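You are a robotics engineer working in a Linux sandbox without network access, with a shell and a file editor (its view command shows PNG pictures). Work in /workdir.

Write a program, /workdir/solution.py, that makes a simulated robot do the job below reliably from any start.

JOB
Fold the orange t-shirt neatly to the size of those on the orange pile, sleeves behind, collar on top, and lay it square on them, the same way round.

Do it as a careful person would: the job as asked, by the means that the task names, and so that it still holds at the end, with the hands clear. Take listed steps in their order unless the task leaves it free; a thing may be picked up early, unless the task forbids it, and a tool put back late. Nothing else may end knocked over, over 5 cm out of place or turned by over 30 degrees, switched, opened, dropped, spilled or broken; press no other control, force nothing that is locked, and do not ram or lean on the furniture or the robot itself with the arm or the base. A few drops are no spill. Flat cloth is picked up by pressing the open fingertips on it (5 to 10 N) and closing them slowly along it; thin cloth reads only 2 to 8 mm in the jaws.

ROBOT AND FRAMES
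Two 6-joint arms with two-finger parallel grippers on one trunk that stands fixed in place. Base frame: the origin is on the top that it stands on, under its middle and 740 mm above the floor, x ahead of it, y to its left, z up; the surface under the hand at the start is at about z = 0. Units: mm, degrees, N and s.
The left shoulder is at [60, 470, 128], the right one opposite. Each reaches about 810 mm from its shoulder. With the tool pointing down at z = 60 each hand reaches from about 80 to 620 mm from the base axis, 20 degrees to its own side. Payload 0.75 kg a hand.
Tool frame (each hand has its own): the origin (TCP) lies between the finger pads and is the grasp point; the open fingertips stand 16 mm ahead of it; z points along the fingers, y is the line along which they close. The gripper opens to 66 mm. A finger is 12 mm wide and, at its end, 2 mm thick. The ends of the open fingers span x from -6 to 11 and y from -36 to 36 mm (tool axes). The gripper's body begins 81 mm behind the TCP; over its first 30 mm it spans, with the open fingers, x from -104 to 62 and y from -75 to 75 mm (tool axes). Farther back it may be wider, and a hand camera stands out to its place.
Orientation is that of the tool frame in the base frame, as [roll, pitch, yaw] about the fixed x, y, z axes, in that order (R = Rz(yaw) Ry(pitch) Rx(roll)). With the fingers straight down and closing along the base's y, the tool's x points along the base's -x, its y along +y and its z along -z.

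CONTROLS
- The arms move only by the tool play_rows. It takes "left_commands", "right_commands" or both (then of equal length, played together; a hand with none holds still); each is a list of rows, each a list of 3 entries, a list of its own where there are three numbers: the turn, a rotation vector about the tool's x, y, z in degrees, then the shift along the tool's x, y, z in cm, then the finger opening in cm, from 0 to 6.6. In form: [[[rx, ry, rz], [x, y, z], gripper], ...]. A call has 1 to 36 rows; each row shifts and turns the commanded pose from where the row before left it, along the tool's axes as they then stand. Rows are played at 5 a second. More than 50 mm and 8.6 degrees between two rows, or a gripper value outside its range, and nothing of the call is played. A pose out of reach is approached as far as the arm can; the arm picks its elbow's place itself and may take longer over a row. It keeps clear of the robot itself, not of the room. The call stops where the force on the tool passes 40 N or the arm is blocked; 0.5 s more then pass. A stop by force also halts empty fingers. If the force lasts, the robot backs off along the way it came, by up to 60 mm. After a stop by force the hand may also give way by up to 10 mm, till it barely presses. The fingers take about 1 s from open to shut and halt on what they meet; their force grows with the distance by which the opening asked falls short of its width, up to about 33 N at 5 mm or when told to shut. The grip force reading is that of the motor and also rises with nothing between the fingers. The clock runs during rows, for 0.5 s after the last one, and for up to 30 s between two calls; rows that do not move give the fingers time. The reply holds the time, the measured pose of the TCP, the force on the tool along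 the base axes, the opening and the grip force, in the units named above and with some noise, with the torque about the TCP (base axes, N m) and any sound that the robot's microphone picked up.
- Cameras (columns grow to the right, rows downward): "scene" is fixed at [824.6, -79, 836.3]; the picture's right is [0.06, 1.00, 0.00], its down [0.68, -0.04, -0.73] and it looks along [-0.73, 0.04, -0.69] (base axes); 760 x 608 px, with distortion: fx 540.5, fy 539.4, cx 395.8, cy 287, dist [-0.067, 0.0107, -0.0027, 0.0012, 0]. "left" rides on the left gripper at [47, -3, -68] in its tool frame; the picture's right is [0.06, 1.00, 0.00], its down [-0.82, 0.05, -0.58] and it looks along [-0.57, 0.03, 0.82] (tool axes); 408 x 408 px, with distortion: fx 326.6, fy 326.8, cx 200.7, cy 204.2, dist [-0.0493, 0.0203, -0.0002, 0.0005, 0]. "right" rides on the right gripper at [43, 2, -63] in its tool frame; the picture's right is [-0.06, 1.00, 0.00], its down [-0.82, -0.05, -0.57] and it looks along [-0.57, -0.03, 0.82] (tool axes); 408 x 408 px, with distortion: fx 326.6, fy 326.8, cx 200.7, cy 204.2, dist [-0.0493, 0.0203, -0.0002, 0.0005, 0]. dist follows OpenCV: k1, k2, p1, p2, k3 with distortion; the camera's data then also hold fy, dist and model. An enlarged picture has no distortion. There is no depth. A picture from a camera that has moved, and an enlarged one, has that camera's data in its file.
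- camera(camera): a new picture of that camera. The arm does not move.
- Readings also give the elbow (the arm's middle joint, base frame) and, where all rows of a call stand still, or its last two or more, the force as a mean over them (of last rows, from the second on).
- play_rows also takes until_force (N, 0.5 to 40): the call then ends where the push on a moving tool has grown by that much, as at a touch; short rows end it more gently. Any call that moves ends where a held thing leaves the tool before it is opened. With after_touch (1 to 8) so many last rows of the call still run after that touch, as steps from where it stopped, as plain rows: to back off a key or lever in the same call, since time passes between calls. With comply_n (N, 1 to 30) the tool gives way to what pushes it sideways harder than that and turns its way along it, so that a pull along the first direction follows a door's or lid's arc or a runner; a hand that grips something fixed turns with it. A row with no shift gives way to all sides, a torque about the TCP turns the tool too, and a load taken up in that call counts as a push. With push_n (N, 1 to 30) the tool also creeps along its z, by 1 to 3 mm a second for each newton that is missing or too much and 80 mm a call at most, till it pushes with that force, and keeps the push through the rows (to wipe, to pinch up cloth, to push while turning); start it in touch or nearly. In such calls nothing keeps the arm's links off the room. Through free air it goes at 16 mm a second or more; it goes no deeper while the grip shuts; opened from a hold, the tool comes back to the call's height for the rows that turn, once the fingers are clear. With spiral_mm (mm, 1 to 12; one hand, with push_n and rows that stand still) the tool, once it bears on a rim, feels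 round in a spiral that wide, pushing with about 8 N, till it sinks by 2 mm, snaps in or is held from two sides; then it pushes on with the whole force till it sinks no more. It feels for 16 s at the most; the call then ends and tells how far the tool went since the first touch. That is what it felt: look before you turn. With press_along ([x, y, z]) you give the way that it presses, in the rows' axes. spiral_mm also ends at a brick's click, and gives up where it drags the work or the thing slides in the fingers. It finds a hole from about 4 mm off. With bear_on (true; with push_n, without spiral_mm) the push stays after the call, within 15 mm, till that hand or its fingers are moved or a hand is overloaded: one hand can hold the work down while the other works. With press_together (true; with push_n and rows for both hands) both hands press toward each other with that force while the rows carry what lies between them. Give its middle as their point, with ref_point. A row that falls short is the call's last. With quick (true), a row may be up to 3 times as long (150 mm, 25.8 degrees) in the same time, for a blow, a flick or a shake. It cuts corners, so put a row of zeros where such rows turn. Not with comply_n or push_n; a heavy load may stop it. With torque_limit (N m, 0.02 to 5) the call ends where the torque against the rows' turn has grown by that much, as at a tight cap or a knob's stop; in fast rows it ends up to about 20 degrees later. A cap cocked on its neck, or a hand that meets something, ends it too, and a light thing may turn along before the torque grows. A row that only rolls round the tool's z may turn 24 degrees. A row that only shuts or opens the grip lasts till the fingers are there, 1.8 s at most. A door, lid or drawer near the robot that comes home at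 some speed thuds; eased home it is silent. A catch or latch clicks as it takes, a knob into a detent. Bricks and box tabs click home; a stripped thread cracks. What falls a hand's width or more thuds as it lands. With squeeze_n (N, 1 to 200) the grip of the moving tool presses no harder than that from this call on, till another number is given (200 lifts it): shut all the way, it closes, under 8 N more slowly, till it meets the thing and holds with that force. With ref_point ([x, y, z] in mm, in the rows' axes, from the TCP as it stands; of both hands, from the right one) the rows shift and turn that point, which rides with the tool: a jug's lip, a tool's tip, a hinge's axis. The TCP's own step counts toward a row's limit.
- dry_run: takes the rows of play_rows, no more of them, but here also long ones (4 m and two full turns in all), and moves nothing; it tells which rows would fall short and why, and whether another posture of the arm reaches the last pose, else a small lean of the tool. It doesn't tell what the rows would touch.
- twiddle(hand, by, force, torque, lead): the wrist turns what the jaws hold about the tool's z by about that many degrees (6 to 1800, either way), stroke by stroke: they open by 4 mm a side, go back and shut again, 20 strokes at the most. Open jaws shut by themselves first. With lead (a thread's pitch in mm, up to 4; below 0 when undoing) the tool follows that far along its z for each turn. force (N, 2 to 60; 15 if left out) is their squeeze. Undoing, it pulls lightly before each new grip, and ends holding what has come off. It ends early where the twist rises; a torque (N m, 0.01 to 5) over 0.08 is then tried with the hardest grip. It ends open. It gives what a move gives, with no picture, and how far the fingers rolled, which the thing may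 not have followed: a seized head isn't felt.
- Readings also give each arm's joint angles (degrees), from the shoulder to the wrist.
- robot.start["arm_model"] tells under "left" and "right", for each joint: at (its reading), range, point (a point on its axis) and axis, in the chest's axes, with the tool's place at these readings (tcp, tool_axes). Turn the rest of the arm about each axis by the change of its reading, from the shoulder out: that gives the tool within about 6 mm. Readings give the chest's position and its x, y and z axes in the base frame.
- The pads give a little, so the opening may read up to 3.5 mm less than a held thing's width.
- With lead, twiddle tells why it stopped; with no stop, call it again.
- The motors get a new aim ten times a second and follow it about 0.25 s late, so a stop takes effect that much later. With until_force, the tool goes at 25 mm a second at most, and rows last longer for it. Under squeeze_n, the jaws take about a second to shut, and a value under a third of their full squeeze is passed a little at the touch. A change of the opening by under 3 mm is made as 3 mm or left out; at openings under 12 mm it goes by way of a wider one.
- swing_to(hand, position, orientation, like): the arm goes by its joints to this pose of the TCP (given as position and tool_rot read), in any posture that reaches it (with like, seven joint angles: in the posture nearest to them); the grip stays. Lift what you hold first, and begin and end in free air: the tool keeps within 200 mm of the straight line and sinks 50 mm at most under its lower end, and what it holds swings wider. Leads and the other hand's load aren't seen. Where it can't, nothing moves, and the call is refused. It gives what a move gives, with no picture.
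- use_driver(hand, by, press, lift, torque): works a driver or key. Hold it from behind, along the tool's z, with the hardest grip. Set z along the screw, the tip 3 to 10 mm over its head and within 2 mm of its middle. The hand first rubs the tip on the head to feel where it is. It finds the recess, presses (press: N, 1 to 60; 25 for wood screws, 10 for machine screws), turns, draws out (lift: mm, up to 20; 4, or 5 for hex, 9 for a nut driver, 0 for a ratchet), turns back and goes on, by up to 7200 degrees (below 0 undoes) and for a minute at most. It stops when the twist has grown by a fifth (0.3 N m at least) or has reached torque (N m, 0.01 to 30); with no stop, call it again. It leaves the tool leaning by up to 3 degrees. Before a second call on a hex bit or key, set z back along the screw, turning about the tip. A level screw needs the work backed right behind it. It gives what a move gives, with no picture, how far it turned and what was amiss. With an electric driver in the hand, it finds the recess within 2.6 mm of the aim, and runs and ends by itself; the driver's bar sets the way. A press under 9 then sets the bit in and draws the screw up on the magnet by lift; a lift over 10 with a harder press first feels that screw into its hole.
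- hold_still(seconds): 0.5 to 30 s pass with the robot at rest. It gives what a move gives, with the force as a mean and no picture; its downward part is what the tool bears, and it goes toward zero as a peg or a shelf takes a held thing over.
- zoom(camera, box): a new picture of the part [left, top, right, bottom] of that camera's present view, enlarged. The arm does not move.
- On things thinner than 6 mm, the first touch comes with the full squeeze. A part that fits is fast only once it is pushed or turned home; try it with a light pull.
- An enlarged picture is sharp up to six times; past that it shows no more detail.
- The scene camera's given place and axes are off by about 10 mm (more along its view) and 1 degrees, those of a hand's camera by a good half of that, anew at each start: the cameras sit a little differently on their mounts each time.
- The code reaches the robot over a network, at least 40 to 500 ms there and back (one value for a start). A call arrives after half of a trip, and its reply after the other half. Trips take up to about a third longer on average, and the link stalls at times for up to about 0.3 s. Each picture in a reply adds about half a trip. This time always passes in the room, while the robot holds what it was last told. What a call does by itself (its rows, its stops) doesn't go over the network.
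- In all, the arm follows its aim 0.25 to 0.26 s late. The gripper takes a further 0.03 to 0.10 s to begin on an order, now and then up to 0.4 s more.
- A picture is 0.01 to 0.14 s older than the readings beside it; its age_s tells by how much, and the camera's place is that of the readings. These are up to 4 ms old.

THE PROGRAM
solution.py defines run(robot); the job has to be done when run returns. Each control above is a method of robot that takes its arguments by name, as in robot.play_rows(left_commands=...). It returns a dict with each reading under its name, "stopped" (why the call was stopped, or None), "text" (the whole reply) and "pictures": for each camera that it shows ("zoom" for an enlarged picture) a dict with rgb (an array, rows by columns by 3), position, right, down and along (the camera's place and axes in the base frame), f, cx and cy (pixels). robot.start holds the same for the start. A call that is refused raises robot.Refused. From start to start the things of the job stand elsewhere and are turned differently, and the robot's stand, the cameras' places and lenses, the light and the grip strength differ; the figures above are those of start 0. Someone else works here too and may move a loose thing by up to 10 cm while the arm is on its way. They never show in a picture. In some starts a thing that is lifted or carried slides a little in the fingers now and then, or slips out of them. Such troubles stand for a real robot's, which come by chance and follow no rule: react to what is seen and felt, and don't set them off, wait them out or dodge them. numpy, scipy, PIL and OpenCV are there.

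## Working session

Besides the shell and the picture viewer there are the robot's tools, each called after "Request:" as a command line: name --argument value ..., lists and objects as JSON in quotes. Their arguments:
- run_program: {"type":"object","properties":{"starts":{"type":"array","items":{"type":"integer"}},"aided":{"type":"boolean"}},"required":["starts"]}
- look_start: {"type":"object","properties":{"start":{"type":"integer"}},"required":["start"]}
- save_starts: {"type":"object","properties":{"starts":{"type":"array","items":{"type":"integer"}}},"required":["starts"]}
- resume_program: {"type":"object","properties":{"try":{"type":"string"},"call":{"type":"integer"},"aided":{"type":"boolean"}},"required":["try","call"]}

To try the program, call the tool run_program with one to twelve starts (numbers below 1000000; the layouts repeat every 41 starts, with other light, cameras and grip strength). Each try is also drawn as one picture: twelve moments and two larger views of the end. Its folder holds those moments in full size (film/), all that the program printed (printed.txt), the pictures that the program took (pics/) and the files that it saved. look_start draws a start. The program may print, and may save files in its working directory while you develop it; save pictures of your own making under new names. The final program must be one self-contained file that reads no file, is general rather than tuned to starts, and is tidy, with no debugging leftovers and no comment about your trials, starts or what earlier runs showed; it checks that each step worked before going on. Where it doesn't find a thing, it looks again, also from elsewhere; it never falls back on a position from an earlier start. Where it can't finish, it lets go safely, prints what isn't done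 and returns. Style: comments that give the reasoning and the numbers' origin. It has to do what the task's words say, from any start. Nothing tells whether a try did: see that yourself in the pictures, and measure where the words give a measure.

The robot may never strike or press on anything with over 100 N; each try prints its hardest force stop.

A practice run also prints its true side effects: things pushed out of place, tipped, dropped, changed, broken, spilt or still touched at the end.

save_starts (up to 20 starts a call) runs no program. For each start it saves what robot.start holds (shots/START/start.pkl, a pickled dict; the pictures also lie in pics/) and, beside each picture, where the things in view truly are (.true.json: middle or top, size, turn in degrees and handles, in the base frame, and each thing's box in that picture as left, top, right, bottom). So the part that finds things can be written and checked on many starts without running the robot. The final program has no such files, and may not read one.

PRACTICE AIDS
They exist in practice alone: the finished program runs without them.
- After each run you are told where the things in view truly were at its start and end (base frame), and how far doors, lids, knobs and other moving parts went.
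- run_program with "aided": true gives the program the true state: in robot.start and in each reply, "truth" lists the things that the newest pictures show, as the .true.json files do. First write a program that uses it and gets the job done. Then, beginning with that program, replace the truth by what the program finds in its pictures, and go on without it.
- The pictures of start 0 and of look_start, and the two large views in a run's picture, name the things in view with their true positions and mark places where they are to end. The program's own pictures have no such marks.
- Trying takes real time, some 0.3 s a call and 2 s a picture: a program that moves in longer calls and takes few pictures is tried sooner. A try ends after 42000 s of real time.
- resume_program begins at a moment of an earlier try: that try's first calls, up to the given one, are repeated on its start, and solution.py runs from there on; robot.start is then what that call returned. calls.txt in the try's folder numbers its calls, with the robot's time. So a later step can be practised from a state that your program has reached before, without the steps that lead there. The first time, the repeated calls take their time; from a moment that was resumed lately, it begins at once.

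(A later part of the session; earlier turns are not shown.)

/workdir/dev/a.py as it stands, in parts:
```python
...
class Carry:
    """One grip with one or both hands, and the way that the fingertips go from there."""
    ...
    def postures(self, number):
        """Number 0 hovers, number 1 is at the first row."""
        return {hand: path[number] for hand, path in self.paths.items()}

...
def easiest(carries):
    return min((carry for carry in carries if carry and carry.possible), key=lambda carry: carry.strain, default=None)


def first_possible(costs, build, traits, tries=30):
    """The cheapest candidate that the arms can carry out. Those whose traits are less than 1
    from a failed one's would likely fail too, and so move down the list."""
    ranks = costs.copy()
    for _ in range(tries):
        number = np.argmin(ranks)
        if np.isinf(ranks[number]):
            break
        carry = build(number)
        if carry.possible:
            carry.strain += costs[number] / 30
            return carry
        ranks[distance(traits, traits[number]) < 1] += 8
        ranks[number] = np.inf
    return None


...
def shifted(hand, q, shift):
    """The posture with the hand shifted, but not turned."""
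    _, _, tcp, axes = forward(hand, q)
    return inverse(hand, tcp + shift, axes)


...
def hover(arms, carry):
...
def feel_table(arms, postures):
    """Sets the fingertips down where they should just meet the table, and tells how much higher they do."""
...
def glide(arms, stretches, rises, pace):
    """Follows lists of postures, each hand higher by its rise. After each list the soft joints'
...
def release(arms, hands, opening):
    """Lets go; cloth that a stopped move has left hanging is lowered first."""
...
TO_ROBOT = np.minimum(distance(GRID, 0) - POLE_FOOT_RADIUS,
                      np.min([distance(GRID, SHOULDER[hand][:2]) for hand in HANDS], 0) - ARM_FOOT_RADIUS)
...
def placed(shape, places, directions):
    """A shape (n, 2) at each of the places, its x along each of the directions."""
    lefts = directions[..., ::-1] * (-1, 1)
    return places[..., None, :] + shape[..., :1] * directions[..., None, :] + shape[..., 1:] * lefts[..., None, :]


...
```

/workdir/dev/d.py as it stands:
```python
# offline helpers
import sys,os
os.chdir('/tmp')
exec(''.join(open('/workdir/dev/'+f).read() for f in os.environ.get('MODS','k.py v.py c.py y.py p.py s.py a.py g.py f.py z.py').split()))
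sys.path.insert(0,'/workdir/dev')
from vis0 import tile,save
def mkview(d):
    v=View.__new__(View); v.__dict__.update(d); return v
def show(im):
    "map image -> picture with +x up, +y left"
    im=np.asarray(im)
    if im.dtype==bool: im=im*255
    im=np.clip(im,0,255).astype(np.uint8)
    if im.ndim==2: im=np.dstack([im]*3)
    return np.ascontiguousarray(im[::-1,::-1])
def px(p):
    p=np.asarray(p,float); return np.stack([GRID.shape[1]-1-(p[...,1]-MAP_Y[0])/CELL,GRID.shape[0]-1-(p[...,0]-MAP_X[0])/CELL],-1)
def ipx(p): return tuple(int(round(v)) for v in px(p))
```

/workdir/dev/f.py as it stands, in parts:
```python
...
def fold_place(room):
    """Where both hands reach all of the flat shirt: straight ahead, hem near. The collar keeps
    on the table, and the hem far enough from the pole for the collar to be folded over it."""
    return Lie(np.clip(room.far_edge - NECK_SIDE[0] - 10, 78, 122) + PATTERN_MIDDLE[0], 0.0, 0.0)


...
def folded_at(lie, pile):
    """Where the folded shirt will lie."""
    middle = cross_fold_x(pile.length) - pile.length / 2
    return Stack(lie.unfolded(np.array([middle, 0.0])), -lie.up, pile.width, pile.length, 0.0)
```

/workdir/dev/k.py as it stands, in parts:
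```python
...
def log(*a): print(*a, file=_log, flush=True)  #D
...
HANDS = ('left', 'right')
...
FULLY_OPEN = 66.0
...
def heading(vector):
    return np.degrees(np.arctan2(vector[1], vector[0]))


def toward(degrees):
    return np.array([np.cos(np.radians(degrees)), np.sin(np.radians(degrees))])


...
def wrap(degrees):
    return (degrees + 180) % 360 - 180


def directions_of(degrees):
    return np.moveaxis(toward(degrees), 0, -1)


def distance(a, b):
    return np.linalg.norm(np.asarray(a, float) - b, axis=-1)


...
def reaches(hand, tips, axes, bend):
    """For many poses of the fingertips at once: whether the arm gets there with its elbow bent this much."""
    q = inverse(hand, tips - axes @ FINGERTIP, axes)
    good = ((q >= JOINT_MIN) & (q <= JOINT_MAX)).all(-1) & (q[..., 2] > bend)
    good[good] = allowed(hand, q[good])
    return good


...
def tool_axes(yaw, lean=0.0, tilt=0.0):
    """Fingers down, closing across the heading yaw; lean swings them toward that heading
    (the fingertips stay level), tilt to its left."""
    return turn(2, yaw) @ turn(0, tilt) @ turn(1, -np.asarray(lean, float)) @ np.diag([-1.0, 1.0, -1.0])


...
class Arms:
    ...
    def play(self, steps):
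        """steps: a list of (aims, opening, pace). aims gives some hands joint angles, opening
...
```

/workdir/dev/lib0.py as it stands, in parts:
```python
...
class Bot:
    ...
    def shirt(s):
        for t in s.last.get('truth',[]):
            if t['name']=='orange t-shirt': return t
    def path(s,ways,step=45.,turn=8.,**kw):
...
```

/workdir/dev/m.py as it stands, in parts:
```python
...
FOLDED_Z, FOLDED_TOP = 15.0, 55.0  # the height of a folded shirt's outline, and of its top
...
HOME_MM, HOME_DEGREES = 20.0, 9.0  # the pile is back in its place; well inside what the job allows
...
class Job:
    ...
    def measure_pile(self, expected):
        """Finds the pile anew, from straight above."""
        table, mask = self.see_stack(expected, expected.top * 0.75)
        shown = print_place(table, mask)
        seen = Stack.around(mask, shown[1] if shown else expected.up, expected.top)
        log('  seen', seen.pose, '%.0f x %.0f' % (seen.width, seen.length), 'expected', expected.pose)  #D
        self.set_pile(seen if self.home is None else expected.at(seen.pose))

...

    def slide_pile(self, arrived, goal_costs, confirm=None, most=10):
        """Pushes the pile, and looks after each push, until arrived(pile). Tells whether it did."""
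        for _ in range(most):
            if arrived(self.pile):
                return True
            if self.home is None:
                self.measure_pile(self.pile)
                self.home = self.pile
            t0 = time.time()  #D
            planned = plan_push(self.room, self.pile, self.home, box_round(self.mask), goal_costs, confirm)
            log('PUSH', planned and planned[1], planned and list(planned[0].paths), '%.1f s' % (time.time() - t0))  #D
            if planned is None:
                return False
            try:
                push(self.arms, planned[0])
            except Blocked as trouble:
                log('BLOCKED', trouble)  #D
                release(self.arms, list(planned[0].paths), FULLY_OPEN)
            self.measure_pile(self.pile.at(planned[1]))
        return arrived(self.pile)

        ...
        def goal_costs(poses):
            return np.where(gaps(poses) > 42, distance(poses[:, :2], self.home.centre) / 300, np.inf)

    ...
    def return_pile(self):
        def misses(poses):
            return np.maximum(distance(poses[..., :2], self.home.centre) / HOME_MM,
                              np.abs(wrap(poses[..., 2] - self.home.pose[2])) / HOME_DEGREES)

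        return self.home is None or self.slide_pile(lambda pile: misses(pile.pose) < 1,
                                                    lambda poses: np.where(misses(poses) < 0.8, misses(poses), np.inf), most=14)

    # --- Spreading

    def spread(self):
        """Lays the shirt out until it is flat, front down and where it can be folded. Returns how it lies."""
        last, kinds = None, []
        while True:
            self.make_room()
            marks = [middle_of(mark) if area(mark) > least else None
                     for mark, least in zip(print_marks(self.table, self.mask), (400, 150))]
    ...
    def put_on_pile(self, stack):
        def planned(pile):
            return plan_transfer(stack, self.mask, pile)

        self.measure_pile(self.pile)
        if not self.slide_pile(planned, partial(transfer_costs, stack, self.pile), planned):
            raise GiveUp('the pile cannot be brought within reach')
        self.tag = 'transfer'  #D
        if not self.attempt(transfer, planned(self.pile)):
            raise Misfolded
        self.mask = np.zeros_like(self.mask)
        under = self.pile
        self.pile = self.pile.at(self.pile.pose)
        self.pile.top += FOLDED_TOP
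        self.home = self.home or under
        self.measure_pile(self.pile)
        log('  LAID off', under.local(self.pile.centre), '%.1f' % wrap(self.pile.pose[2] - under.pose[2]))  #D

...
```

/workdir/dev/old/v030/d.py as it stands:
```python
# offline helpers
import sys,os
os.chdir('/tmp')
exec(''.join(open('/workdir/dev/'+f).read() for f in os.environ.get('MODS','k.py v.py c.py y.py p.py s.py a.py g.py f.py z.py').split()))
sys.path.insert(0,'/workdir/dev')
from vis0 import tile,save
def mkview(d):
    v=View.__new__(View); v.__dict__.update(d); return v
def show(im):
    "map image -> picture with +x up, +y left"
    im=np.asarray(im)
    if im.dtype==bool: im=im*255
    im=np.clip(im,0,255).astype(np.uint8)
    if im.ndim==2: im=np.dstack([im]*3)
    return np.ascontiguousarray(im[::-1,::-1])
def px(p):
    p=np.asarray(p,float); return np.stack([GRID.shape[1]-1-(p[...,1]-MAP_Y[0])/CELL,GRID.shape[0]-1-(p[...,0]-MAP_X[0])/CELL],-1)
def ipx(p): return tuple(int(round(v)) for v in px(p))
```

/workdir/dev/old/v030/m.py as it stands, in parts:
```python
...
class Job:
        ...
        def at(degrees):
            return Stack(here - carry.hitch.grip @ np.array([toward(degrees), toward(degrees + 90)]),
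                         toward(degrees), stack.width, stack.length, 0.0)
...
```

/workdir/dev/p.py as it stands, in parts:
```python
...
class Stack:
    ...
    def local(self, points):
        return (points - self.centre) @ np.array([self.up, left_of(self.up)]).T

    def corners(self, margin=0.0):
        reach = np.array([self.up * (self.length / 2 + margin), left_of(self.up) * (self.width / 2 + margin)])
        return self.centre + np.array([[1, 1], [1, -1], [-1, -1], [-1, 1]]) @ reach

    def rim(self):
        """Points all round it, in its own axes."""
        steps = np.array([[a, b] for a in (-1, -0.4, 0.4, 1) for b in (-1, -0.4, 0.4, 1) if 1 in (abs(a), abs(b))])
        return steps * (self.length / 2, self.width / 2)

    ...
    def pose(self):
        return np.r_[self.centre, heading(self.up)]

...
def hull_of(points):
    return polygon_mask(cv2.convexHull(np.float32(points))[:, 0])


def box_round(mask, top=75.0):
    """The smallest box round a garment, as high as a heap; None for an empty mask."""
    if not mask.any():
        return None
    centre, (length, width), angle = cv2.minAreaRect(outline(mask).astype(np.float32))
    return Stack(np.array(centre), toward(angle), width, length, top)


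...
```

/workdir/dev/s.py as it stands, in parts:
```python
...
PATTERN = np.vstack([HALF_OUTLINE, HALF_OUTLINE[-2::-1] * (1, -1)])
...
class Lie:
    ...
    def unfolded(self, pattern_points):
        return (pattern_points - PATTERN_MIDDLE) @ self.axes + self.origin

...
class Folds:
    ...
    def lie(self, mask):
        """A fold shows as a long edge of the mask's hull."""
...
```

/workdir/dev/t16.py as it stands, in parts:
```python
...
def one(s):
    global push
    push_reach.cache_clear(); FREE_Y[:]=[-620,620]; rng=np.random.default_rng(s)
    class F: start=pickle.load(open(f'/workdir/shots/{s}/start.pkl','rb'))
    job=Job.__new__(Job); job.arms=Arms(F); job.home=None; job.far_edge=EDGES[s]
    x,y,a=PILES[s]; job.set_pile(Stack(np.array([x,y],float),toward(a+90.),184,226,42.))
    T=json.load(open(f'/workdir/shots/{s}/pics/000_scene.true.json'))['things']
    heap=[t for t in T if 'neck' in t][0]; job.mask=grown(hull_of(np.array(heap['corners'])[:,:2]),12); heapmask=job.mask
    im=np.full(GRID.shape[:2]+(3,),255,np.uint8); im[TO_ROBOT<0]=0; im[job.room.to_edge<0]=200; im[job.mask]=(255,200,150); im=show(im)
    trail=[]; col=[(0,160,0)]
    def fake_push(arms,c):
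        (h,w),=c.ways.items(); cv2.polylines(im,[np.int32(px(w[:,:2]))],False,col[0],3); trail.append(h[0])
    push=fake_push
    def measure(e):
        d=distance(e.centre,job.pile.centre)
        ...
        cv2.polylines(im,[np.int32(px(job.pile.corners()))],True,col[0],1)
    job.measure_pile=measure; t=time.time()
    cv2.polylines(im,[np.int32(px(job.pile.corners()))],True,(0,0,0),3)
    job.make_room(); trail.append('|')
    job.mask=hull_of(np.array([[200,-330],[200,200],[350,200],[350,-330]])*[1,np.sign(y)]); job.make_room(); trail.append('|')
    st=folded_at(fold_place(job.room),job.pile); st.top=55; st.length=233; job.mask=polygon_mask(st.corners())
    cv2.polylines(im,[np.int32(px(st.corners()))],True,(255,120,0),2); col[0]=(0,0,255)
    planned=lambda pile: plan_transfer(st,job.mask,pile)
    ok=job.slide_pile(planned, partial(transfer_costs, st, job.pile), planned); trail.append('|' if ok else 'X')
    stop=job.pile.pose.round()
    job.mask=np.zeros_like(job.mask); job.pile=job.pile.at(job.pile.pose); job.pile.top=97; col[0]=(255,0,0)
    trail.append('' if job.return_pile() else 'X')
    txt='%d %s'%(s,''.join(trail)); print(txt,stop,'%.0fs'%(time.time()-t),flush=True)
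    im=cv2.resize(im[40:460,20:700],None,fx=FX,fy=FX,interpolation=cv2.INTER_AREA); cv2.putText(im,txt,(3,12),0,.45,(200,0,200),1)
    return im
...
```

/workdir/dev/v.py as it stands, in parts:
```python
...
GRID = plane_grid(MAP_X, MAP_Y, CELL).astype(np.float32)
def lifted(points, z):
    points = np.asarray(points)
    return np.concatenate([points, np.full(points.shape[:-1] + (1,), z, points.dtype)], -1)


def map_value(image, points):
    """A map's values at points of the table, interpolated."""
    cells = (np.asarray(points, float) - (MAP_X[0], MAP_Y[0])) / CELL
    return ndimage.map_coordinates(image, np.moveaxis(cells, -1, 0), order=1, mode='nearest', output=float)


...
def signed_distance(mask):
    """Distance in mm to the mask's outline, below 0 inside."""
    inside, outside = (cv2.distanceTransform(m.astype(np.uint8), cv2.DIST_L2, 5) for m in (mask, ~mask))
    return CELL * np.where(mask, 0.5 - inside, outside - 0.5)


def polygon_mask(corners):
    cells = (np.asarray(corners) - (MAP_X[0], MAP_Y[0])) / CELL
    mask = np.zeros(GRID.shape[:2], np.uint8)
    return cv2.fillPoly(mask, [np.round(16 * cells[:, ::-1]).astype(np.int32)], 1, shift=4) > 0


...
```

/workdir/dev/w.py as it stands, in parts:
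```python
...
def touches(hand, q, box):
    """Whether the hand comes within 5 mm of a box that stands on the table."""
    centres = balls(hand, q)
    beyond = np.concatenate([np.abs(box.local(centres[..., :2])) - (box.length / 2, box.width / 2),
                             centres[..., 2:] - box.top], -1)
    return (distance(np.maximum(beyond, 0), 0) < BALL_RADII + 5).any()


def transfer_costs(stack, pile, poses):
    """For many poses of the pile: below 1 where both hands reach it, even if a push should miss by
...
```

View /tmp/a.png

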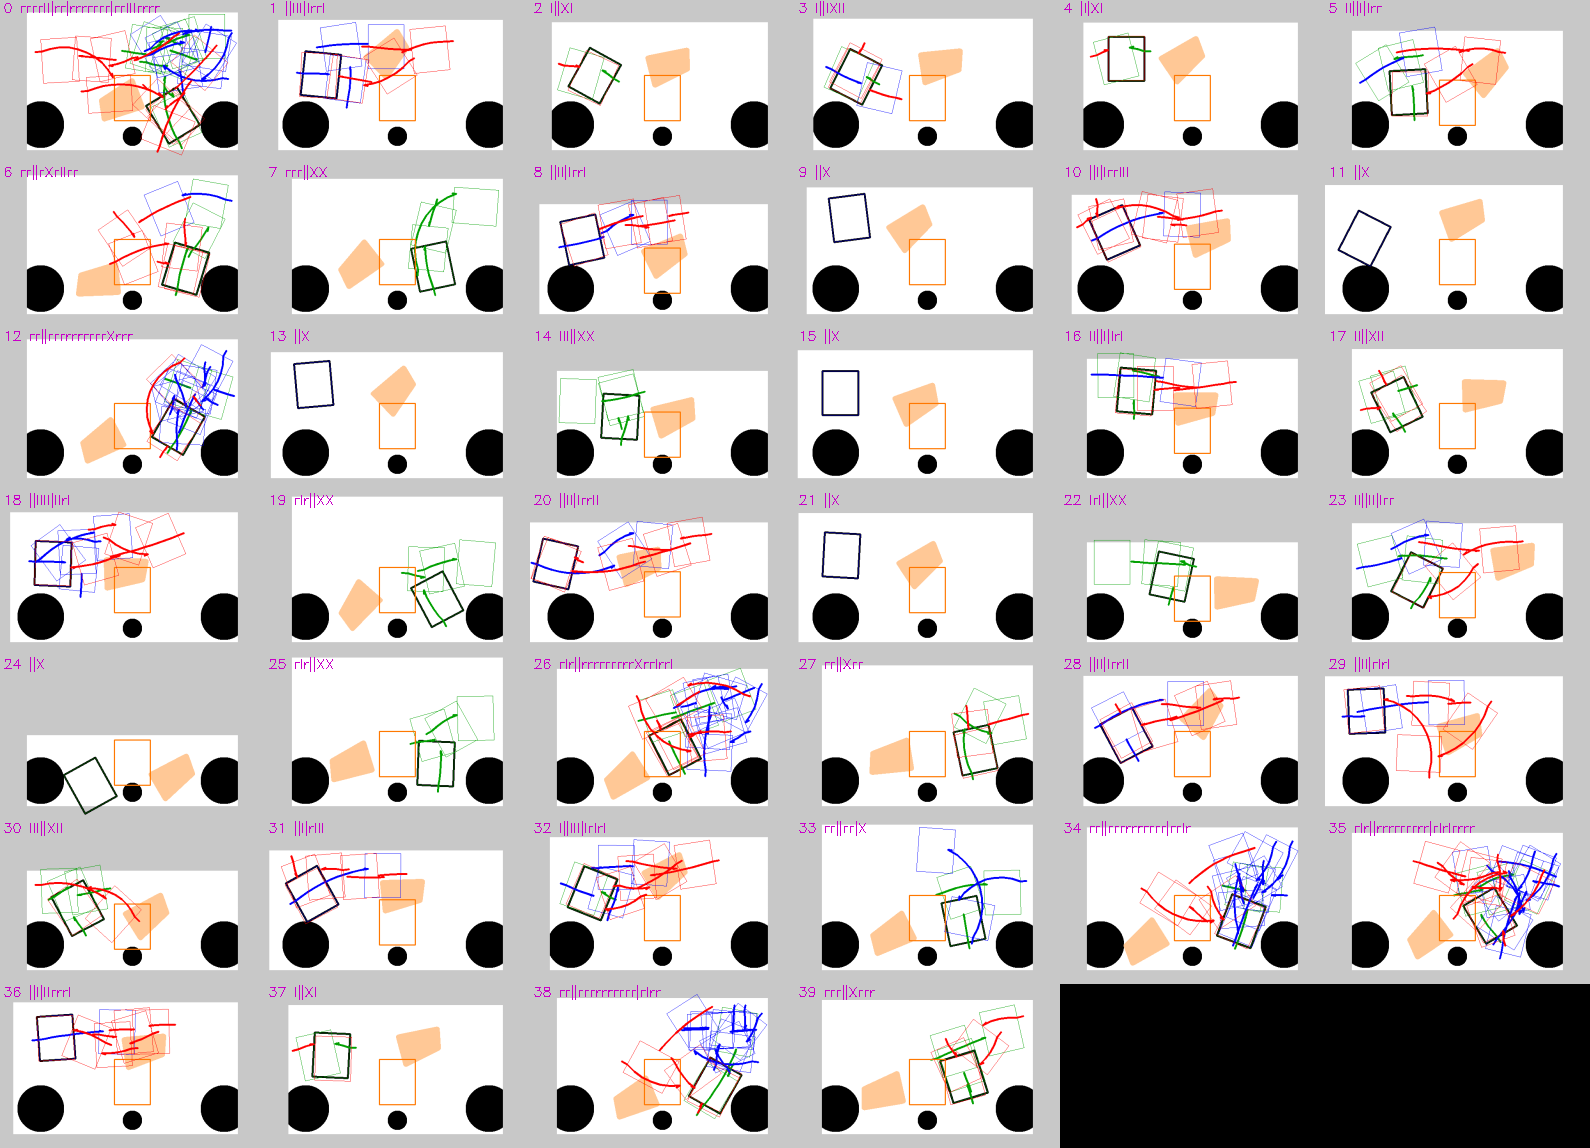

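```bash
cd /workdir/dev; cat > u.py <<'EOF'


# ---------------------------------------------------------------------------
# Sliding the pile
# ---------------------------------------------------------------------------
# The pile may lie where the shirt has to be spread, or where only one arm reaches. So it is slid
# aside, or within reach of both, and back to its place in the end. Pushed by two open fingertips
# it moves like a car: straight on or in a bend, but hardly sideways.

PUSH_Z = 8.0         # the fingertips meet the lowest shirt, and the upper ones ride along
PUSH_RUN = 32.0      # they come down this far behind it
PUSH_LEAN = 30.0     # the hand stays clear of what lies on top
SPIN_RADIUS = 105.0  # how far from its middle the pile bears on the table, on average
HOPELESS = 25.0      # in pushes, the cost of a pose that leads nowhere
# A lattice of poses: x, y and heading.
LATTICE_FROM, LATTICE_STEP, LATTICE_SHAPE = np.array([-120.0, -700.0, 0.0]), np.array([20.0, 20.0, 10.0]), (42, 71, 36)
LATTICE = LATTICE_FROM + LATTICE_STEP * np.moveaxis(np.indices(LATTICE_SHAPE), 0, -1)


def lattice_cells(poses):
    cells = np.rint((poses - LATTICE_FROM) / LATTICE_STEP).astype(np.int32)
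    return np.ravel_multi_index(tuple(np.moveaxis(cells, -1, 0)), LATTICE_SHAPE, mode=('clip', 'clip', 'wrap'))


def lattice_value(values, poses):
    cells = np.moveaxis((poses - LATTICE_FROM) / LATTICE_STEP, -1, 0)
    return ndimage.map_coordinates(values.reshape(LATTICE_SHAPE), cells, order=1, mode='grid-wrap')


def composed(poses, local):
    """Poses (..., n, 3) given in the axes of other poses (..., 3), in the table's axes."""
    return np.concatenate([placed(local[..., :2], poses[..., :2], directions_of(poses[..., 2])),
                           poses[..., None, 2:] + local[..., 2:]], -1)


@cache
def push_reach(hand):
    """Whether the hand can push, at each pose of the lattice."""
    axes = [tool_axes(LATTICE[0, 0, :, 2] + 90 * (1 - flip), flip * lean) for flip in (1, -1) for lean in (PUSH_LEAN, 18.0)]
    return np.any([reaches(hand, lifted(LATTICE[..., :2], PUSH_Z), each, 36) for each in axes], 0).ravel()


class Pushes:
    """A set of pushes on the pile's four sides, in its own axes."""

    def __init__(self, pile, lengths, swings, slants, count):
        """swings: how far it turns. slants: its course off the side's normal; at more than
        about 10 degrees the fingertips would slip along the cloth."""
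        face, length, swing, slant = (part.reshape(-1, 1) for part in np.meshgrid([0, 90, 180, 270], lengths, swings, slants))
        depth, breadth = np.where(face % 180 == 0, [[[pile.length]], [[pile.width]]], [[[pile.width]], [[pile.length]]]) / 2
        # To turn the pile, the force has to pass its middle on the outside of the bend.
        aside = -SPIN_RADIUS**2 * np.radians(swing) / length - depth * np.tan(np.radians(slant))
        most = breadth - FULLY_OPEN / 2 - 14
        parts = np.r_[0, np.linspace(0, 1, count)]
        chords = length * parts * np.sinc(swing * parts / 360)
        ways = np.dstack([chords[..., None] * directions_of(face + slant + swing * parts / 2), swing * parts])
        contacts = np.dstack(np.broadcast_arrays(-depth - PUSH_RUN * (np.arange(count + 1) == 0), np.clip(aside, -most, most), 0))
        fingers = composed(ways + face[..., None] * (0, 0, 1), contacts[:, :, None])[:, :, 0]
        good = (np.abs(aside) < most + 15)[:, 0]
        self.ways, self.fingers = ways[good, 2:], fingers[good]
        self.costs = (1 + length / 600 + (slant / 10)**2 + 0.3 * (aside / 70)**2)[good, 0]
        # A long push misses by about a step of the lattice.
        self.doubts = np.minimum(length / 300 + np.abs(swing) / 120, 1)[good, 0]


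class Haul:
    """How many pushes it takes from every pose of the pile to a goal, misses included."""

    def __init__(self, room, pile, shirt, goal_costs):
        """shirt: a box to keep clear of, or None. goal_costs rates poses; inf where they are no goal."""
        self.shirt, self.goal_costs = shirt, goal_costs
        to_shirt = signed_distance(polygon_mask(shirt.corners())) if shirt else np.full(TO_ROBOT.shape, 999.0)
        # On a short table the pile may stand out over the far edge a little.
        to_far = room.far_edge - GRID[..., 0]
        clearance = np.minimum.reduce([TO_ROBOT, room.to_ends + 15, to_shirt - 8, to_far + np.clip(590 - room.far_edge, 0, 75)])
        gaps = map_value(clearance, placed(pile.rim(), LATTICE[..., :2], directions_of(LATTICE[..., 2]))).min(-1).ravel()
        on_table = (room.far_edge - LATTICE[..., 0] > 55).ravel()
        self.risks = np.where((gaps > -16) & on_table, (np.maximum(25 - gaps, 0) / 22)**2, np.inf)
        free = map_value(np.minimum.reduce([TO_ROBOT - 25, room.to_ends + 15, to_far - 15, to_shirt - 25]), LATTICE[..., :2]) > 0
        self.pushable = [free.ravel() & push_reach(hand) for hand in HANDS]

        pushes = Pushes(pile, [20, 40, 70, 110, 160, 230, 320], [0, 10, -10, 20, -20, 40, -40, 60, -60, 80, -80], [0], 5)
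        states = np.nonzero(np.isfinite(self.risks))[0]
        poses = LATTICE.reshape(-1, 3)[states]
        costs, ends = (np.concatenate(part) for part in zip(*(
            self._outcomes(chunk, pushes) for chunk in np.array_split(poses, 1 + len(poses) // 300))))
        ends, goals = lattice_cells(ends), goal_costs(poses)
        self.further, values = np.full((2, len(self.risks)), HOPELESS)
        for _ in range(24):
            values[states] = np.minimum(goals, self.further[states])
            self.blurred = ndimage.gaussian_filter(values.reshape(LATTICE_SHAPE), (0.8, 0.8, 0.5), mode='wrap').ravel()
            totals = costs + values[ends] + pushes.doubts * (self.blurred - values)[ends]
            self.further[states] = np.minimum(totals.min(1), HOPELESS)

    def _outcomes(self, poses, pushes):
        """For each of the poses and each push: its cost, and the pose after it."""
        ways = composed(poses[:, None], pushes.ways)
        fingers = lattice_cells(composed(poses[:, None], pushes.fingers))
        possible = np.any([pushable[fingers].all(-1) for pushable in self.pushable], 0)
        return np.where(possible, pushes.costs + self.risks[lattice_cells(ways)].max(-1), np.inf), ways[:, :, -1]

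    def remaining(self, poses):
        return lattice_value(self.blurred, poses)

    def next_push(self, pile):
        """The Carry of the best push from here, with the pose that it should lead to; or None."""
        pushes = Pushes(pile, np.arange(16.0, 340, 12), np.arange(-80.0, 81, 4), [0, 5, -5], 11)
        (costs,), (ends,) = self._outcomes(pile.pose[None], pushes)
        values = np.minimum(self.goal_costs(ends), lattice_value(self.further, ends))
        totals = costs + values + pushes.doubts * (self.remaining(ends) - values)

        def build(n):
            poses = composed(pile.pose, pushes.fingers[n])
            poses = np.vstack([poses, poses[-1] - [*20 * toward(poses[-1, 2]), 0]])
            way = np.c_[lifted(poses[:, :2], 0.0), poses[:, 2], np.full(len(poses), PUSH_LEAN)]
            carries = [Carry({hand: way}, FULLY_OPEN, 20.0, (0,), level=True, give=16.0, hover_z=125.0) for hand in HANDS]
            carry = easiest(carry for carry, hand in zip(carries, HANDS)
                            if carry.possible and not (self.shirt and touches(hand, carry.paths[hand], self.shirt)))
            if carry:
                carry.leads_to = ends[n]
                log('  push to', ends[n], 'total %.1f' % totals[n])  #D
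            return carry

        traits = pushes.fingers[:, (0, -1)].reshape(-1, 6) / 25
        return first_possible(np.where(totals < HOPELESS - 3, 8 * totals, np.inf), build, traits, tries=60)


def push(arms, carry):
    (hand, path), = carry.paths.items()
    hover(arms, carry)
    felt = feel_table(arms, carry.postures(1))
    count = int(np.clip(distance(*carry.ways[hand][[1, -2], :2]) / 70, 1, 4))
    stretches = [[1], *np.array_split(np.arange(2, len(path) - 2), count), [-2]]
    glide(arms, [[carry.postures(number) for number in stretch] for stretch in stretches], {hand: felt[hand] + PUSH_Z}, carry.pace)
    arms.play([({hand: shifted(hand, path[-1], [0, 0, z])}, None, 30) for z in (felt[hand] + PUSH_Z + 8, 110)])
EOF
python - <<'EOF'
a=open('a.py').read()
a=a.replace('''        carry = build(number)
        if carry.possible:''','''        carry = build(number)
        if carry and carry.possible:''')
open('a.py','w').write(a)
m=open('m.py').read()
i=m.index('    def slide_pile'); j=m.index('    # --- Spreading')
m=m[:i]+'''    def slide_pile(self, arrived, plan_haul, most):
        """Pushes the pile, and looks after each push, until arrived(pile). Tells whether it did."""
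        haul = None
        for _ in range(most):
            if arrived(self.pile):
                return True
            t0 = time.time()  #D
            haul = haul or plan_haul()
            carry = haul.next_push(self.pile)
            log('PUSH', carry and list(carry.paths), '%.1f s' % (time.time() - t0))  #D
            if carry is None:
                return False
            try:
                push(self.arms, carry)
            except Blocked as trouble:
                log('BLOCKED', trouble)  #D
                release(self.arms, list(carry.paths), FULLY_OPEN)
            self.measure_pile(self.pile.at(carry.leads_to))
        return arrived(self.pile)

    def off_home(self, poses):
        """Below 1 where the pile is back in its place."""
        return np.maximum(distance(poses[..., :2], self.home.centre) / HOME_MM,
                          np.abs(wrap(poses[..., 2] - self.home.pose[2])) / HOME_DEGREES)

    def haul_home(self):
        return Haul(self.room, self.pile, None, lambda poses: np.where(self.off_home(poses) < 0.9, self.off_home(poses), np.inf))

    def haul_to(self, stack):
        """To where the folded shirt can be laid on the pile, with the way home in mind."""
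        home = self.haul_home()
        return Haul(self.room, self.pile, stack, lambda poses: transfer_costs(stack, self.pile, poses) + home.remaining(poses) / 2)

    def make_room(self):
        """Slides the pile off the place where the shirt is to lie flat."""
        place = fold_place(self.room)
        to_shirt = signed_distance(hull_of(place.unfolded(PATTERN)))

        def gaps(poses):
            return map_value(to_shirt, placed(self.pile.rim(), poses[..., :2], directions_of(poses[..., 2]))).min(-1)

        def haul_aside():
            onward = self.haul_to(folded_at(place, self.pile))
            return Haul(self.room, self.pile, box_round(self.mask), lambda poses: np.where(
                gaps(poses) > 24, 0.7 * onward.remaining(poses) + np.maximum(60 - gaps(poses), 0) / 40, np.inf))

        self.slide_pile(lambda pile: gaps(pile.pose) > 14, haul_aside, most=8)

    def return_pile(self):
        return self.slide_pile(lambda pile: self.off_home(pile.pose) < 1, self.haul_home, most=16)

'''+m[j:]
m=m.replace("if not self.slide_pile(planned, partial(transfer_costs, stack, self.pile), planned):","if not self.slide_pile(planned, partial(self.haul_to, stack), most=14):")
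open('m.py','w').write(m)
f=open('f.py').read()
f=f.replace("-lie.up, pile.width, pile.length, 0.0)","-lie.up, pile.width, pile.length, FOLDED_TOP)")
open('f.py','w').write(f)
t=open('t16.py').read()
t=t.replace("job.slide_pile(planned, partial(transfer_costs, st, job.pile), planned)","job.slide_pile(planned, partial(job.haul_to, st), 14)").replace("184,226,42.))\n","184,226,42.)); job.home=job.pile\n")
open('t16.py','w').write(t)
EOF
rm -f /tmp/log.txt; OMP_NUM_THREADS=1 timeout 570 python t16.py 0 2 7 9 12 14 2>&1 | sort -n | paste - - ; grep -E "PUSH|push to" /tmp/log.txt | head -20
```

```text
0 rrrr||rrrr|rrlr [ 457. -179. -150.] 20s	2 l||llll|lrl [439. 179. 158.] 18s
7 rlr||rr|rrllr [ 450. -166. -149.] 19s	9 ||ll|lrll [450. 173. 155.] 10s
12 r||rrrrr|rlr [ 454. -159. -148.] 21s	14 llllll||ll|lr [402. 159. 157.] 16s
  push to [332.  393.1 159. ] total 8.9
PUSH ['left'] 8.4 s
  push to [ 212.8 -180.4   -1. ] total 15.6
PUSH ['right'] 9.5 s
  push to [ 371.5 -157.6   16.6] total 13.0
PUSH ['right'] 0.0 s
  push to [ 326.  -380.   -42.2] total 12.2
PUSH ['right'] 0.1 s
  push to [ 364.8 -385.8  -41.1] total 10.6
PUSH ['right'] 0.0 s
  push to [286.6 224.9 170.3] total 9.2
PUSH ['left'] 5.4 s
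  push to [255.5 217.9 174.3] total 9.0
PUSH ['left'] 0.1 s
  push to [420.9 181.7 158.7] total 7.7
PUSH ['left'] 0.0 s
  push to [440.4 182.3 157.6] total 6.0
PUSH ['left'] 0.0 s
  push to [ 284.4 -263.7  -77.1] total 11.6
PUSH ['right'] 6.0 s
```

```bash
cd /workdir/dev; rm -f /tmp/log.txt; OMP_NUM_THREADS=1 timeout 575 python t16.py 2>&1 | sort -n | paste - - 
```

```text
0 rrrr||rrrr|rrlr [ 457. -179. -150.] 22s	1 ||ll|ll [423. 202. 161.] 10s
2 l||llll|lrl [439. 179. 158.] 16s	3 l||ll|lrll [423. 169. 158.] 19s
4 llllllll|l|ll|lll [438. 191. 162.] 24s	5 ll||ll|lrr [429. 181. 159.] 17s
6 rr||rrrrrr|rrlr [ 451. -166. -150.] 23s	7 rlr||rr|rrllr [ 450. -166. -149.] 20s
8 ||ll|lrlllll [396. 143. 158.] 9s	9 ||ll|lrll [450. 173. 155.] 10s
10 ||ll|ll [418. 160. 157.] 11s	11 ||lll|lrll [445. 182. 150.] 11s
12 r||rrrrr|rlr [ 454. -159. -148.] 22s	13 ||l|rllll [426. 153. 165.] 11s
14 llllll||ll|lr [402. 159. 157.] 16s	15 ||ll|ll [436. 182. 160.] 11s
16 llll||l|lrl [404. 200. 162.] 19s	17 l||ll|lrll [439. 136. 148.] 19s
18 ||ll|lll [429. 207. 171.] 11s	19 rr||rr|rrlr [ 465. -183. -148.] 23s
20 ||ll|lll [425. 226. 162.] 12s	21 ||lll|lrll [436. 164. 156.] 10s
22 lllllll||XX [320. 410. 180.] 14s	23 ll||ll|lrr [427. 188. 150.] 18s
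24 ||X [  33.  215. -151.] 6s	25 rr||rr|rrr [ 454. -186. -144.] 24s
26 rl||XX [ 491.  402. -170.] 20s	27 rr||rrrrr|rrl [ 441. -196. -154.] 22s
28 ||ll|ll [437. 180. 158.] 10s	29 ||ll|llllll [443. 183. 161.] 11s
30 l||XX [370. 429. -95.] 12s	31 ||ll|ll [421. 190. 164.] 11s
32 l||ll|lrll [461. 169. 153.] 19s	33 rr||rr|rrlrr [ 485. -208. -151.] 23s
34 r||rrr|rlr [ 482. -106. -157.] 23s	35 rlr||r|lrrlr [ 467. -109.  171.] 21s
36 ||ll|lll [439. 178. 159.] 11s	37 l||lll|lrll [451. 163. 160.] 18s
38 r||rrrrr|rlrrr [ 440. -188. -155.] 19s	39 rr||rrr|rlrl [ 443.  -74. -170.] 19s
```

View /tmp/a.png

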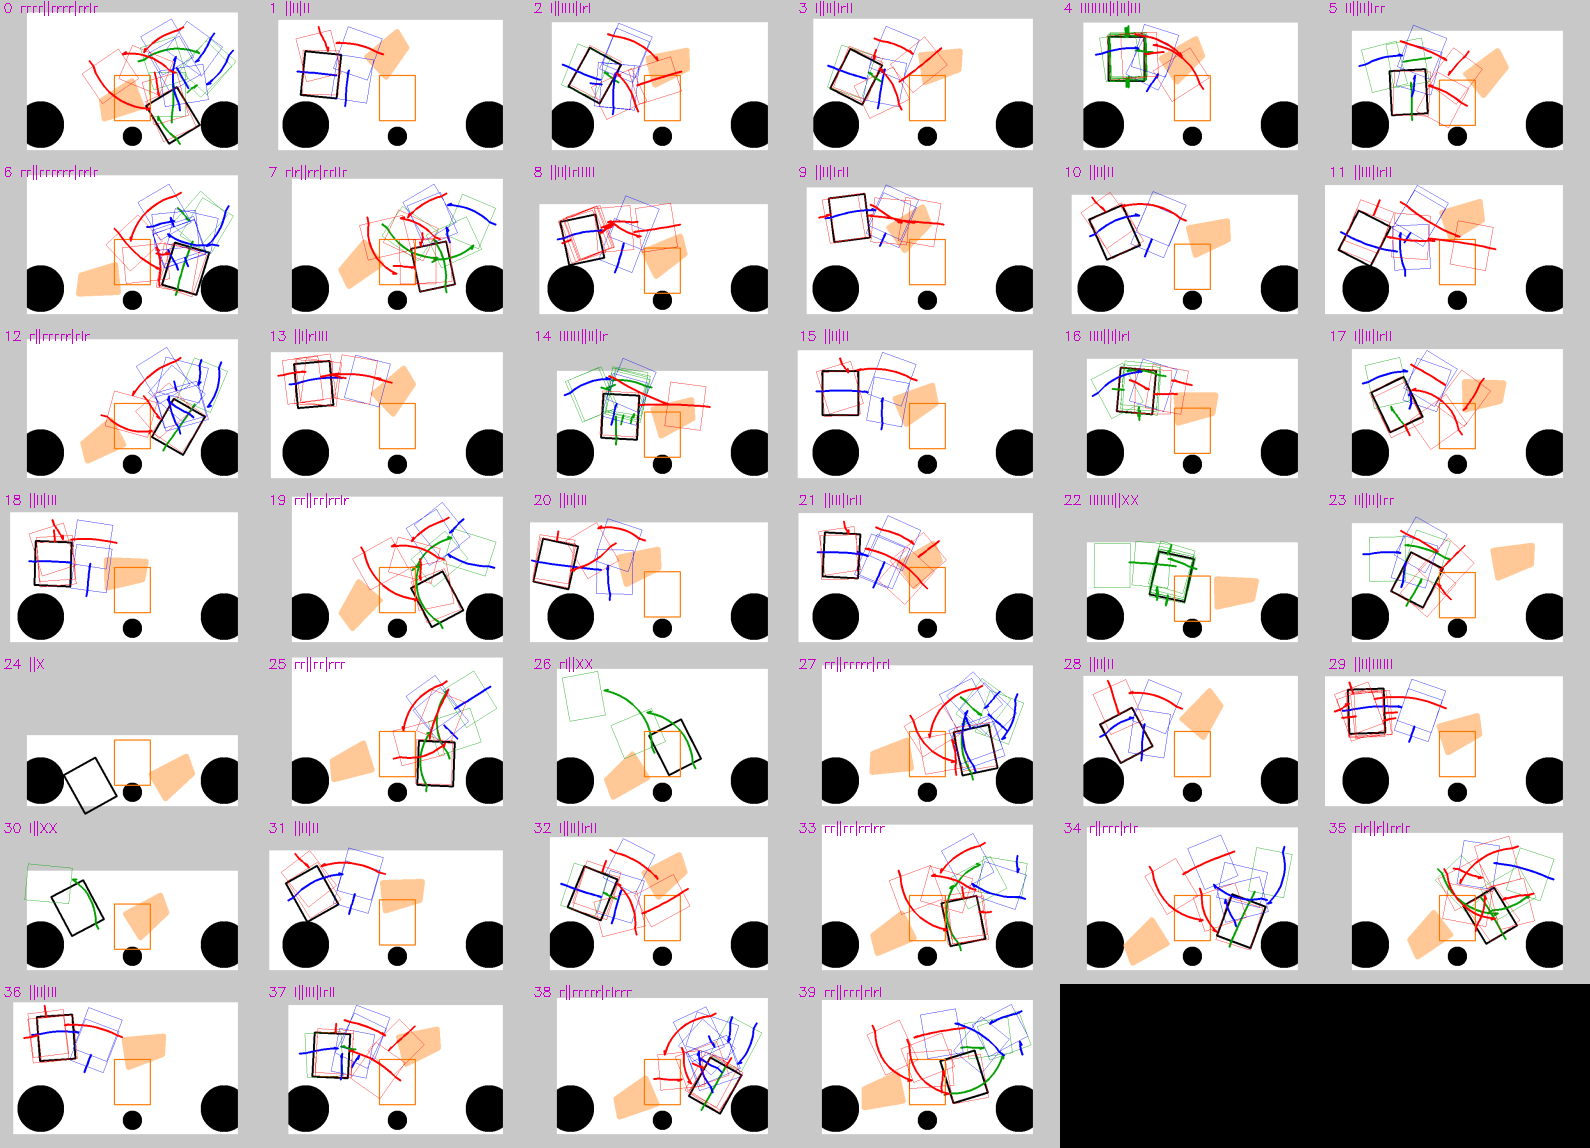

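```bash
cd /workdir/dev; python - <<'EOF'
u=open('u.py').read()
u=u.replace("HOPELESS = 25.0 ","HOPELESS = 36.0 ")
u=u.replace("self.shirt, self.goal_costs = shirt, goal_costs","self.shirt, self.goal_costs, self.visited = shirt, goal_costs, []")
u=u.replace('''        values = np.minimum(self.goal_costs(ends), lattice_value(self.further, ends))
''','''        # The lattice may promise more than the arms can do; they must not go to and fro for that.
        self.visited.append(pile.pose)
        again = sum((distance(ends[:, :2], pose[:2]) < 35) & (np.abs(wrap(ends[:, 2] - pose[2])) < 10) for pose in self.visited)
        values = np.minimum(self.goal_costs(ends), lattice_value(self.further, ends) + 1.5 * again)
''').replace("totals = costs + values + pushes.doubts * (self.remaining(ends) - values)","totals = costs + values + pushes.doubts * np.maximum(self.remaining(ends) - values, 0)").replace("HOPELESS - 3","HOPELESS - 6")
open('u.py','w').write(u)
m=open('m.py').read()
m=m.replace("gaps(poses) > 24, 0.7 * onward.remaining(poses)","gaps(poses) > 24, onward.remaining(poses)")
open('m.py','w').write(m)
EOF
rm -f /tmp/log.txt; OMP_NUM_THREADS=1 timeout 570 python t16.py 4 26 14 16 8 29 2>&1 | sort -n | paste - - ; rm /tmp/log.txt;  OMP_NUM_THREADS=1 timeout 570 python t16.py 26 2>&1; grep -E "push to" /tmp/log.txt | head -20; rm /tmp/log.txt;  OMP_NUM_THREADS=1 timeout 570 python t16.py 4 2>&1; grep -E "push to" /tmp/log.txt | head -20
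```

```text
4 ll||ll|lrrll [446. 166. 155.] 18s	8 ||ll|lrllll [396. 143. 158.] 10s
14 lll||ll|lrl [402. 218. 159.] 15s	16 ll||l|lrl [425. 179. 158.] 18s
26 rl||l|llr [450. 174. 168.] 20s	29 ||ll|lll [441. 179. 161.] 11s
26 rl||l|llr [450. 174. 168.] 22s
  push to [344.6 179.7 103. ] total 13.1
  push to [457.3 326.8 168.7] total 11.2
  push to [450.6 177.8 162.8] total 6.3
  push to [327.7 -17.4 127.5] total 6.7
  push to [ 384.5 -165.4   82.6] total 5.1
  push to [238.5 -61.3  27.1] total 3.2
4 ll||ll|lrrll [446. 166. 155.] 19s
  push to [436. 338. 180.] total 11.3
  push to [ 413.6  397.9 -157.5] total 11.1
  push to [ 419.4  184.8 -201.5] total 7.7
  push to [444.8 165.  152.1] total 7.5
  push to [379.8  20.9 166.5] total 6.4
  push to [398.3 185.3 177.6] total 4.6
  push to [ 422.8  228.1 -190.8] total 5.5
  push to [422.7 334.4 180. ] total 4.1
  push to [401.  337.8 179.7] total 1.4
```

```bash
cd /workdir/dev; cat t10.py; cat fake.py; cat t11.py; cat t7.py; cat brief.py; cat looks.py; cat r.py; ls ../runs | tr '\n' ' '
```

```text
import os
os.environ['MODS']='k.py v.py c.py y.py p.py s.py a.py g.py f.py z.py m.py'
exec(open('/workdir/dev/looks.py').read().split("if __name__")[0])
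from multiprocessing import Pool
class Stop(Exception): pass
def one(a):
    d,ns=a.split(':'); s=int(d.split('start')[1])%41
    class F: start=pickle.load(open(f'/workdir/shots/{s}/start.pkl','rb'))
    job=Job(F); ims=[]
    for n in ns.split(','):
        f=f'/workdir/runs/{d}/look{int(n):02d}.pkl'
        D,p,T=load_look(f); FREE_Y[:]=[-535,535]; job.far_edge=D['edge']; job.set_pile(p)
        job.table,job.mask=T,pieces(T.orange&~polygon_mask(p.corners(14)))[0]; job.released=None; job.tag=''
        def co(c,z=0): raise Stop(c)
        job.carry_out=co; t=time.time()
        im=show(T.colour); lie=job.folds.lie(job.mask)
        try: job.spread(); txt='FLAT'
        except Stop as e:
            c=e.args[0]; txt=f'{job.tag} {c.strain*30:.0f} f{front_up(lie,(lambda l:middle_of(l) if area(l)>400 else None)(print_marks(T,job.mask)[0]))}'
            for h,w in c.ways.items():
                cv2.polylines(im,[px(w[:,:2]).astype(np.int32)],False,(255,0,0) if h=='left' else (0,0,255),1); cv2.circle(im,ipx(w[0,:2]),5,(0,0,0),2)
        txt=f'{s}:{n} m{lie.match:.2f} '+txt; print(txt,'%.1fs'%(time.time()-t),flush=True)
        im=cv2.resize(im[30:420,130:590],None,fx=.58,fy=.58,interpolation=cv2.INTER_AREA); cv2.putText(im,txt,(3,12),0,.45,(255,0,255),1); ims.append(im)
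    return ims
save('/tmp/a.png',tile(sum(Pool(2).map(one,sys.argv[1:],1),[]),6))
# offline robot: follows commands exactly, returns stored pictures
import sys,os
os.chdir('/tmp'); exec(open('/workdir/solution.py').read())
S=pickle.load(open('/workdir/shots/11/start.pkl','rb'))
class R:
    start=dict(S)
    def __init__(s,cmd):
        s.pose={h:[np.array(cmd[h][0]),np.array(cmd[h][1])] for h in HANDS}; s.t=0; s.start=s.reply()
    def reply(s):
        r=dict(stopped=None,clock=s.t)
        for h in HANDS:
            r[h+'_position']=s.pose[h][0]; r[h+'_tool_rot']=Rotation.from_matrix(s.pose[h][1]).as_euler('xyz',degrees=True); r[h+'_width']=5; r[h+'_force']=[0,0,0]; r[h+'_finger_force']=0
        return r
    def play_rows(s,left_commands=None,right_commands=None,**k):
        for h,rows in (('left',left_commands),('right',right_commands)):
            for t,d,g in rows or []:
                assert np.linalg.norm(t)<=8.6 and np.linalg.norm(d)<=5, (t,d)
                s.pose[h][0]=s.pose[h][0]+s.pose[h][1]@np.array(d)*10; s.pose[h][1]=s.pose[h][1]@Rotation.from_rotvec(t,degrees=True).as_matrix()
        s.t+=0.2*len(left_commands or right_commands)+0.5
        return s.reply()
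    def camera(s,camera): return dict(pictures=S['pictures'])
exec(open('/workdir/dev/fake.py').read())
D=pickle.load(open(sys.argv[1] if len(sys.argv)>1 else '/workdir/runs/014_start11/look05.pkl','rb'))
run(R(D['commanded']))
exec(open('/workdir/dev/fake.py').read())
D=pickle.load(open('/workdir/runs/013_start11/look01.pkl','rb'))
job=restore(R(D['commanded']),'/workdir/runs/013_start11/look01.pkl',11)
fs=iter(range(1,6))
def look(expected,z=CLOTH_Z):
    D=pickle.load(open('/workdir/runs/014_start11/look%02d.pkl'%next(fs),'rb'))
    def mk(d):
        v = View.__new__(View); v.__dict__.update(d); return v
    job.table=TableMap([mk(d) for d in D['views']],z,pile=job.pile); job.mask=pieces(job.table.orange&~polygon_mask(job.pile.corners(14)))[0]
job.look=look; job.measure_pile=lambda:0
job.print_of=lambda e,z:(e.centre,toward(heading(e.up)+6))
job.put_on_pile(job.fold(job.spread()))
import sys,glob,re
run=sys.argv[1]
for d in ([f'/workdir/runs/{run}_start{s}' for s in sys.argv[2:]] or sorted(glob.glob(f'/workdir/runs/{run}_*'))):
    out=[]
    for l in open(d+'/log.txt'):
        w=l.split()
        if l.startswith('LOOK'): out.append('['+w[1]+']')
        elif l.startswith('CARRY'): out.append(w[1]+'('+''.join(h[0] for h in ('left','right') if h in l)+')')
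        elif l.startswith('  area'): out.append(f'a{w[1]} m{w[3][1:]} f{w[5]}'+('' if w[7]=='None' else 'P')+' x'+w[w.index('flaws')+1])
        elif l.startswith('  side'): out.append('r%.0f'%float(w[4]))
        elif l.startswith(('BLOCKED','MISF','GIVE','order','  swap','  folded','  FINAL','  mid-look','  scooped','  NOTE')): out.append('<'+' '.join(l.split())[:60]+'>')
    print(d.split('_')[-1]+':',' '.join(out)); print()
exec(open('/workdir/dev/d.py').read())
import glob
def load_look(f,z=CLOTH_Z):
    D=pickle.load(open(f,'rb')); p=Stack(**{k:D['pile'][k] for k in ('centre','up','width','length','top')})
    return D,p,TableMap([mkview(d) for d in D['views']],z,pile=p)
def crop_look(f,half=150,scale=1.0):
    D,p,T=load_look(f); im=show(T.colour)
    m=pieces(T.orange&~polygon_mask(p.corners(14)))[0]
    for t in D['truth'] or []:
        if 'own_corners' in t:
            for k,c in enumerate(t['own_corners']): cv2.circle(im,ipx(c[:2]),3,(255,0,0) if k<2 else (0,0,255),-1)
            cv2.circle(im,ipx(t['neck'][:2]),3,(0,160,0),-1)
    for g in D.get('marks',[]): cv2.drawMarker(im,ipx(g),(0,0,0),cv2.MARKER_CROSS,8)
    o=outline(m); c=ipx((o.min(0)+o.max(0))/2)
    im=np.pad(im,((300,300),(300,300),(0,0)))[c[1]+300-half:c[1]+300+half,c[0]+300-half:c[0]+300+half].copy()
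    im=cv2.resize(im,None,fx=scale,fy=scale,interpolation=cv2.INTER_AREA if scale<1 else cv2.INTER_CUBIC)
    cv2.putText(im,f.split('_start')[1].replace('/look',':')[:-4]+' %.0f'%(area(m)/1000),(3,14),0,.5,(255,0,0),1)
    return im
if __name__=='__main__':
    run=sys.argv[1]; first=int(sys.argv[2]); n=int(sys.argv[3]); scale=float(sys.argv[4]); ims=[]
    ds=[f'/workdir/runs/{run}_start{s}' for s in sys.argv[5:]] or sorted(glob.glob(f'/workdir/runs/{run}_*'))
    for d in ds:
        fs=sorted(glob.glob(d+'/look*.pkl'))[first-1:first-1+n]
        ims+=[crop_look(f,160,scale) for f in fs]
        if n<8 and len(ds)>6: ims+=[np.zeros((10,10,3),np.uint8)]*(n-len(fs))
        else: ims+=[np.zeros((10,10,3),np.uint8)]*(-len(fs)%min(n,7))
    cols=n*max(1,int(1600/(320*scale*n))) if n<8 else 7
    save('/tmp/a.png',tile(ims,cols))


def restore(robot, path, start, z=None, plan=False):
    """Debug only: a Job from a stored look."""
    D = pickle.load(open(path, 'rb')); S = pickle.load(open('/workdir/shots/%d/start.pkl' % (start % 41), 'rb'))
    class Fake: pass
    fake = Fake(); fake.start = S
    job = Job(fake)
    job.arms.robot = job.eyes.robot = robot
    job.arms.reply = robot.start
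    job.arms.commanded = D['commanded']
    job.arms.opening = {h: 66.0 for h in HANDS}
    job.eyes.errors = D['errors']; job.arms.offset = {h: D['errors'][h][:6] for h in HANDS}
    job.far_edge = D["edge"]; pile = Stack(**{k: D['pile'][k] for k in ('centre', 'up', 'width', 'length', 'top')})
    pile.top = 42.0
    if plan: job.set_pile(pile)
    else: job.pile, job.room = pile, Room(pile, job.far_edge)
    job.arms.table_felt.update(D.get('felt', {})); job.released = None; job.order = -1; job.tag = 'restored'
    def mk(d):
        v = View.__new__(View); v.__dict__.update(d); return v
    job.table = TableMap([mk(d) for d in D['views']], z or D.get('z', CLOTH_Z), pile=job.pile)
    job.mask = pieces(job.table.orange & ~polygon_mask(job.pile.corners(14)))[0]
    return job
003_start8 004_start11 005_start11 005_start17 005_start18 005_start21 006_start0 006_start11 006_start12 006_start17 006_start18 006_start19 006_start21 006_start33 006_start35 006_start38 006_start6 006_start8 007_start17 007_start18 007_start19 007_start33 008_start0 008_start1 008_start11 008_start14 008_start2 008_start22 008_start23 008_start24 008_start30 008_start33 008_start5 008_start8 009_start0 009_start1 009_start11 009_start12 009_start17 009_start18 009_start19 009_start2 009_start21 009_start30 009_start33 009_start8 010_start0 010_start1 010_start11 010_start12 010_start17 010_start18 010_start19 010_start2 010_start21 010_start33 010_start6 010_start8 011_start0 012_start5 013_start11 014_start11 015_start11 016_start11 017_start11 018_start10 018_start14 018_start15 018_start16 018_start20 018_start23 018_start24 018_start26 018_start28 018_start29 018_start31 018_start5 019_start11 020_start0 020_start1 020_start11 020_start12 020_start14 020_start17 020_start20 020_start27 020_start35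 020_start5 020_start8 020_start9 021_start11 022_start0 022_start1 022_start2 022_start3 022_start4 022_start5 022_start6 022_start7 023_start11 024_start11 025_start11 026_start11 027_start11 028_start11 029_start11 030_start11 
```

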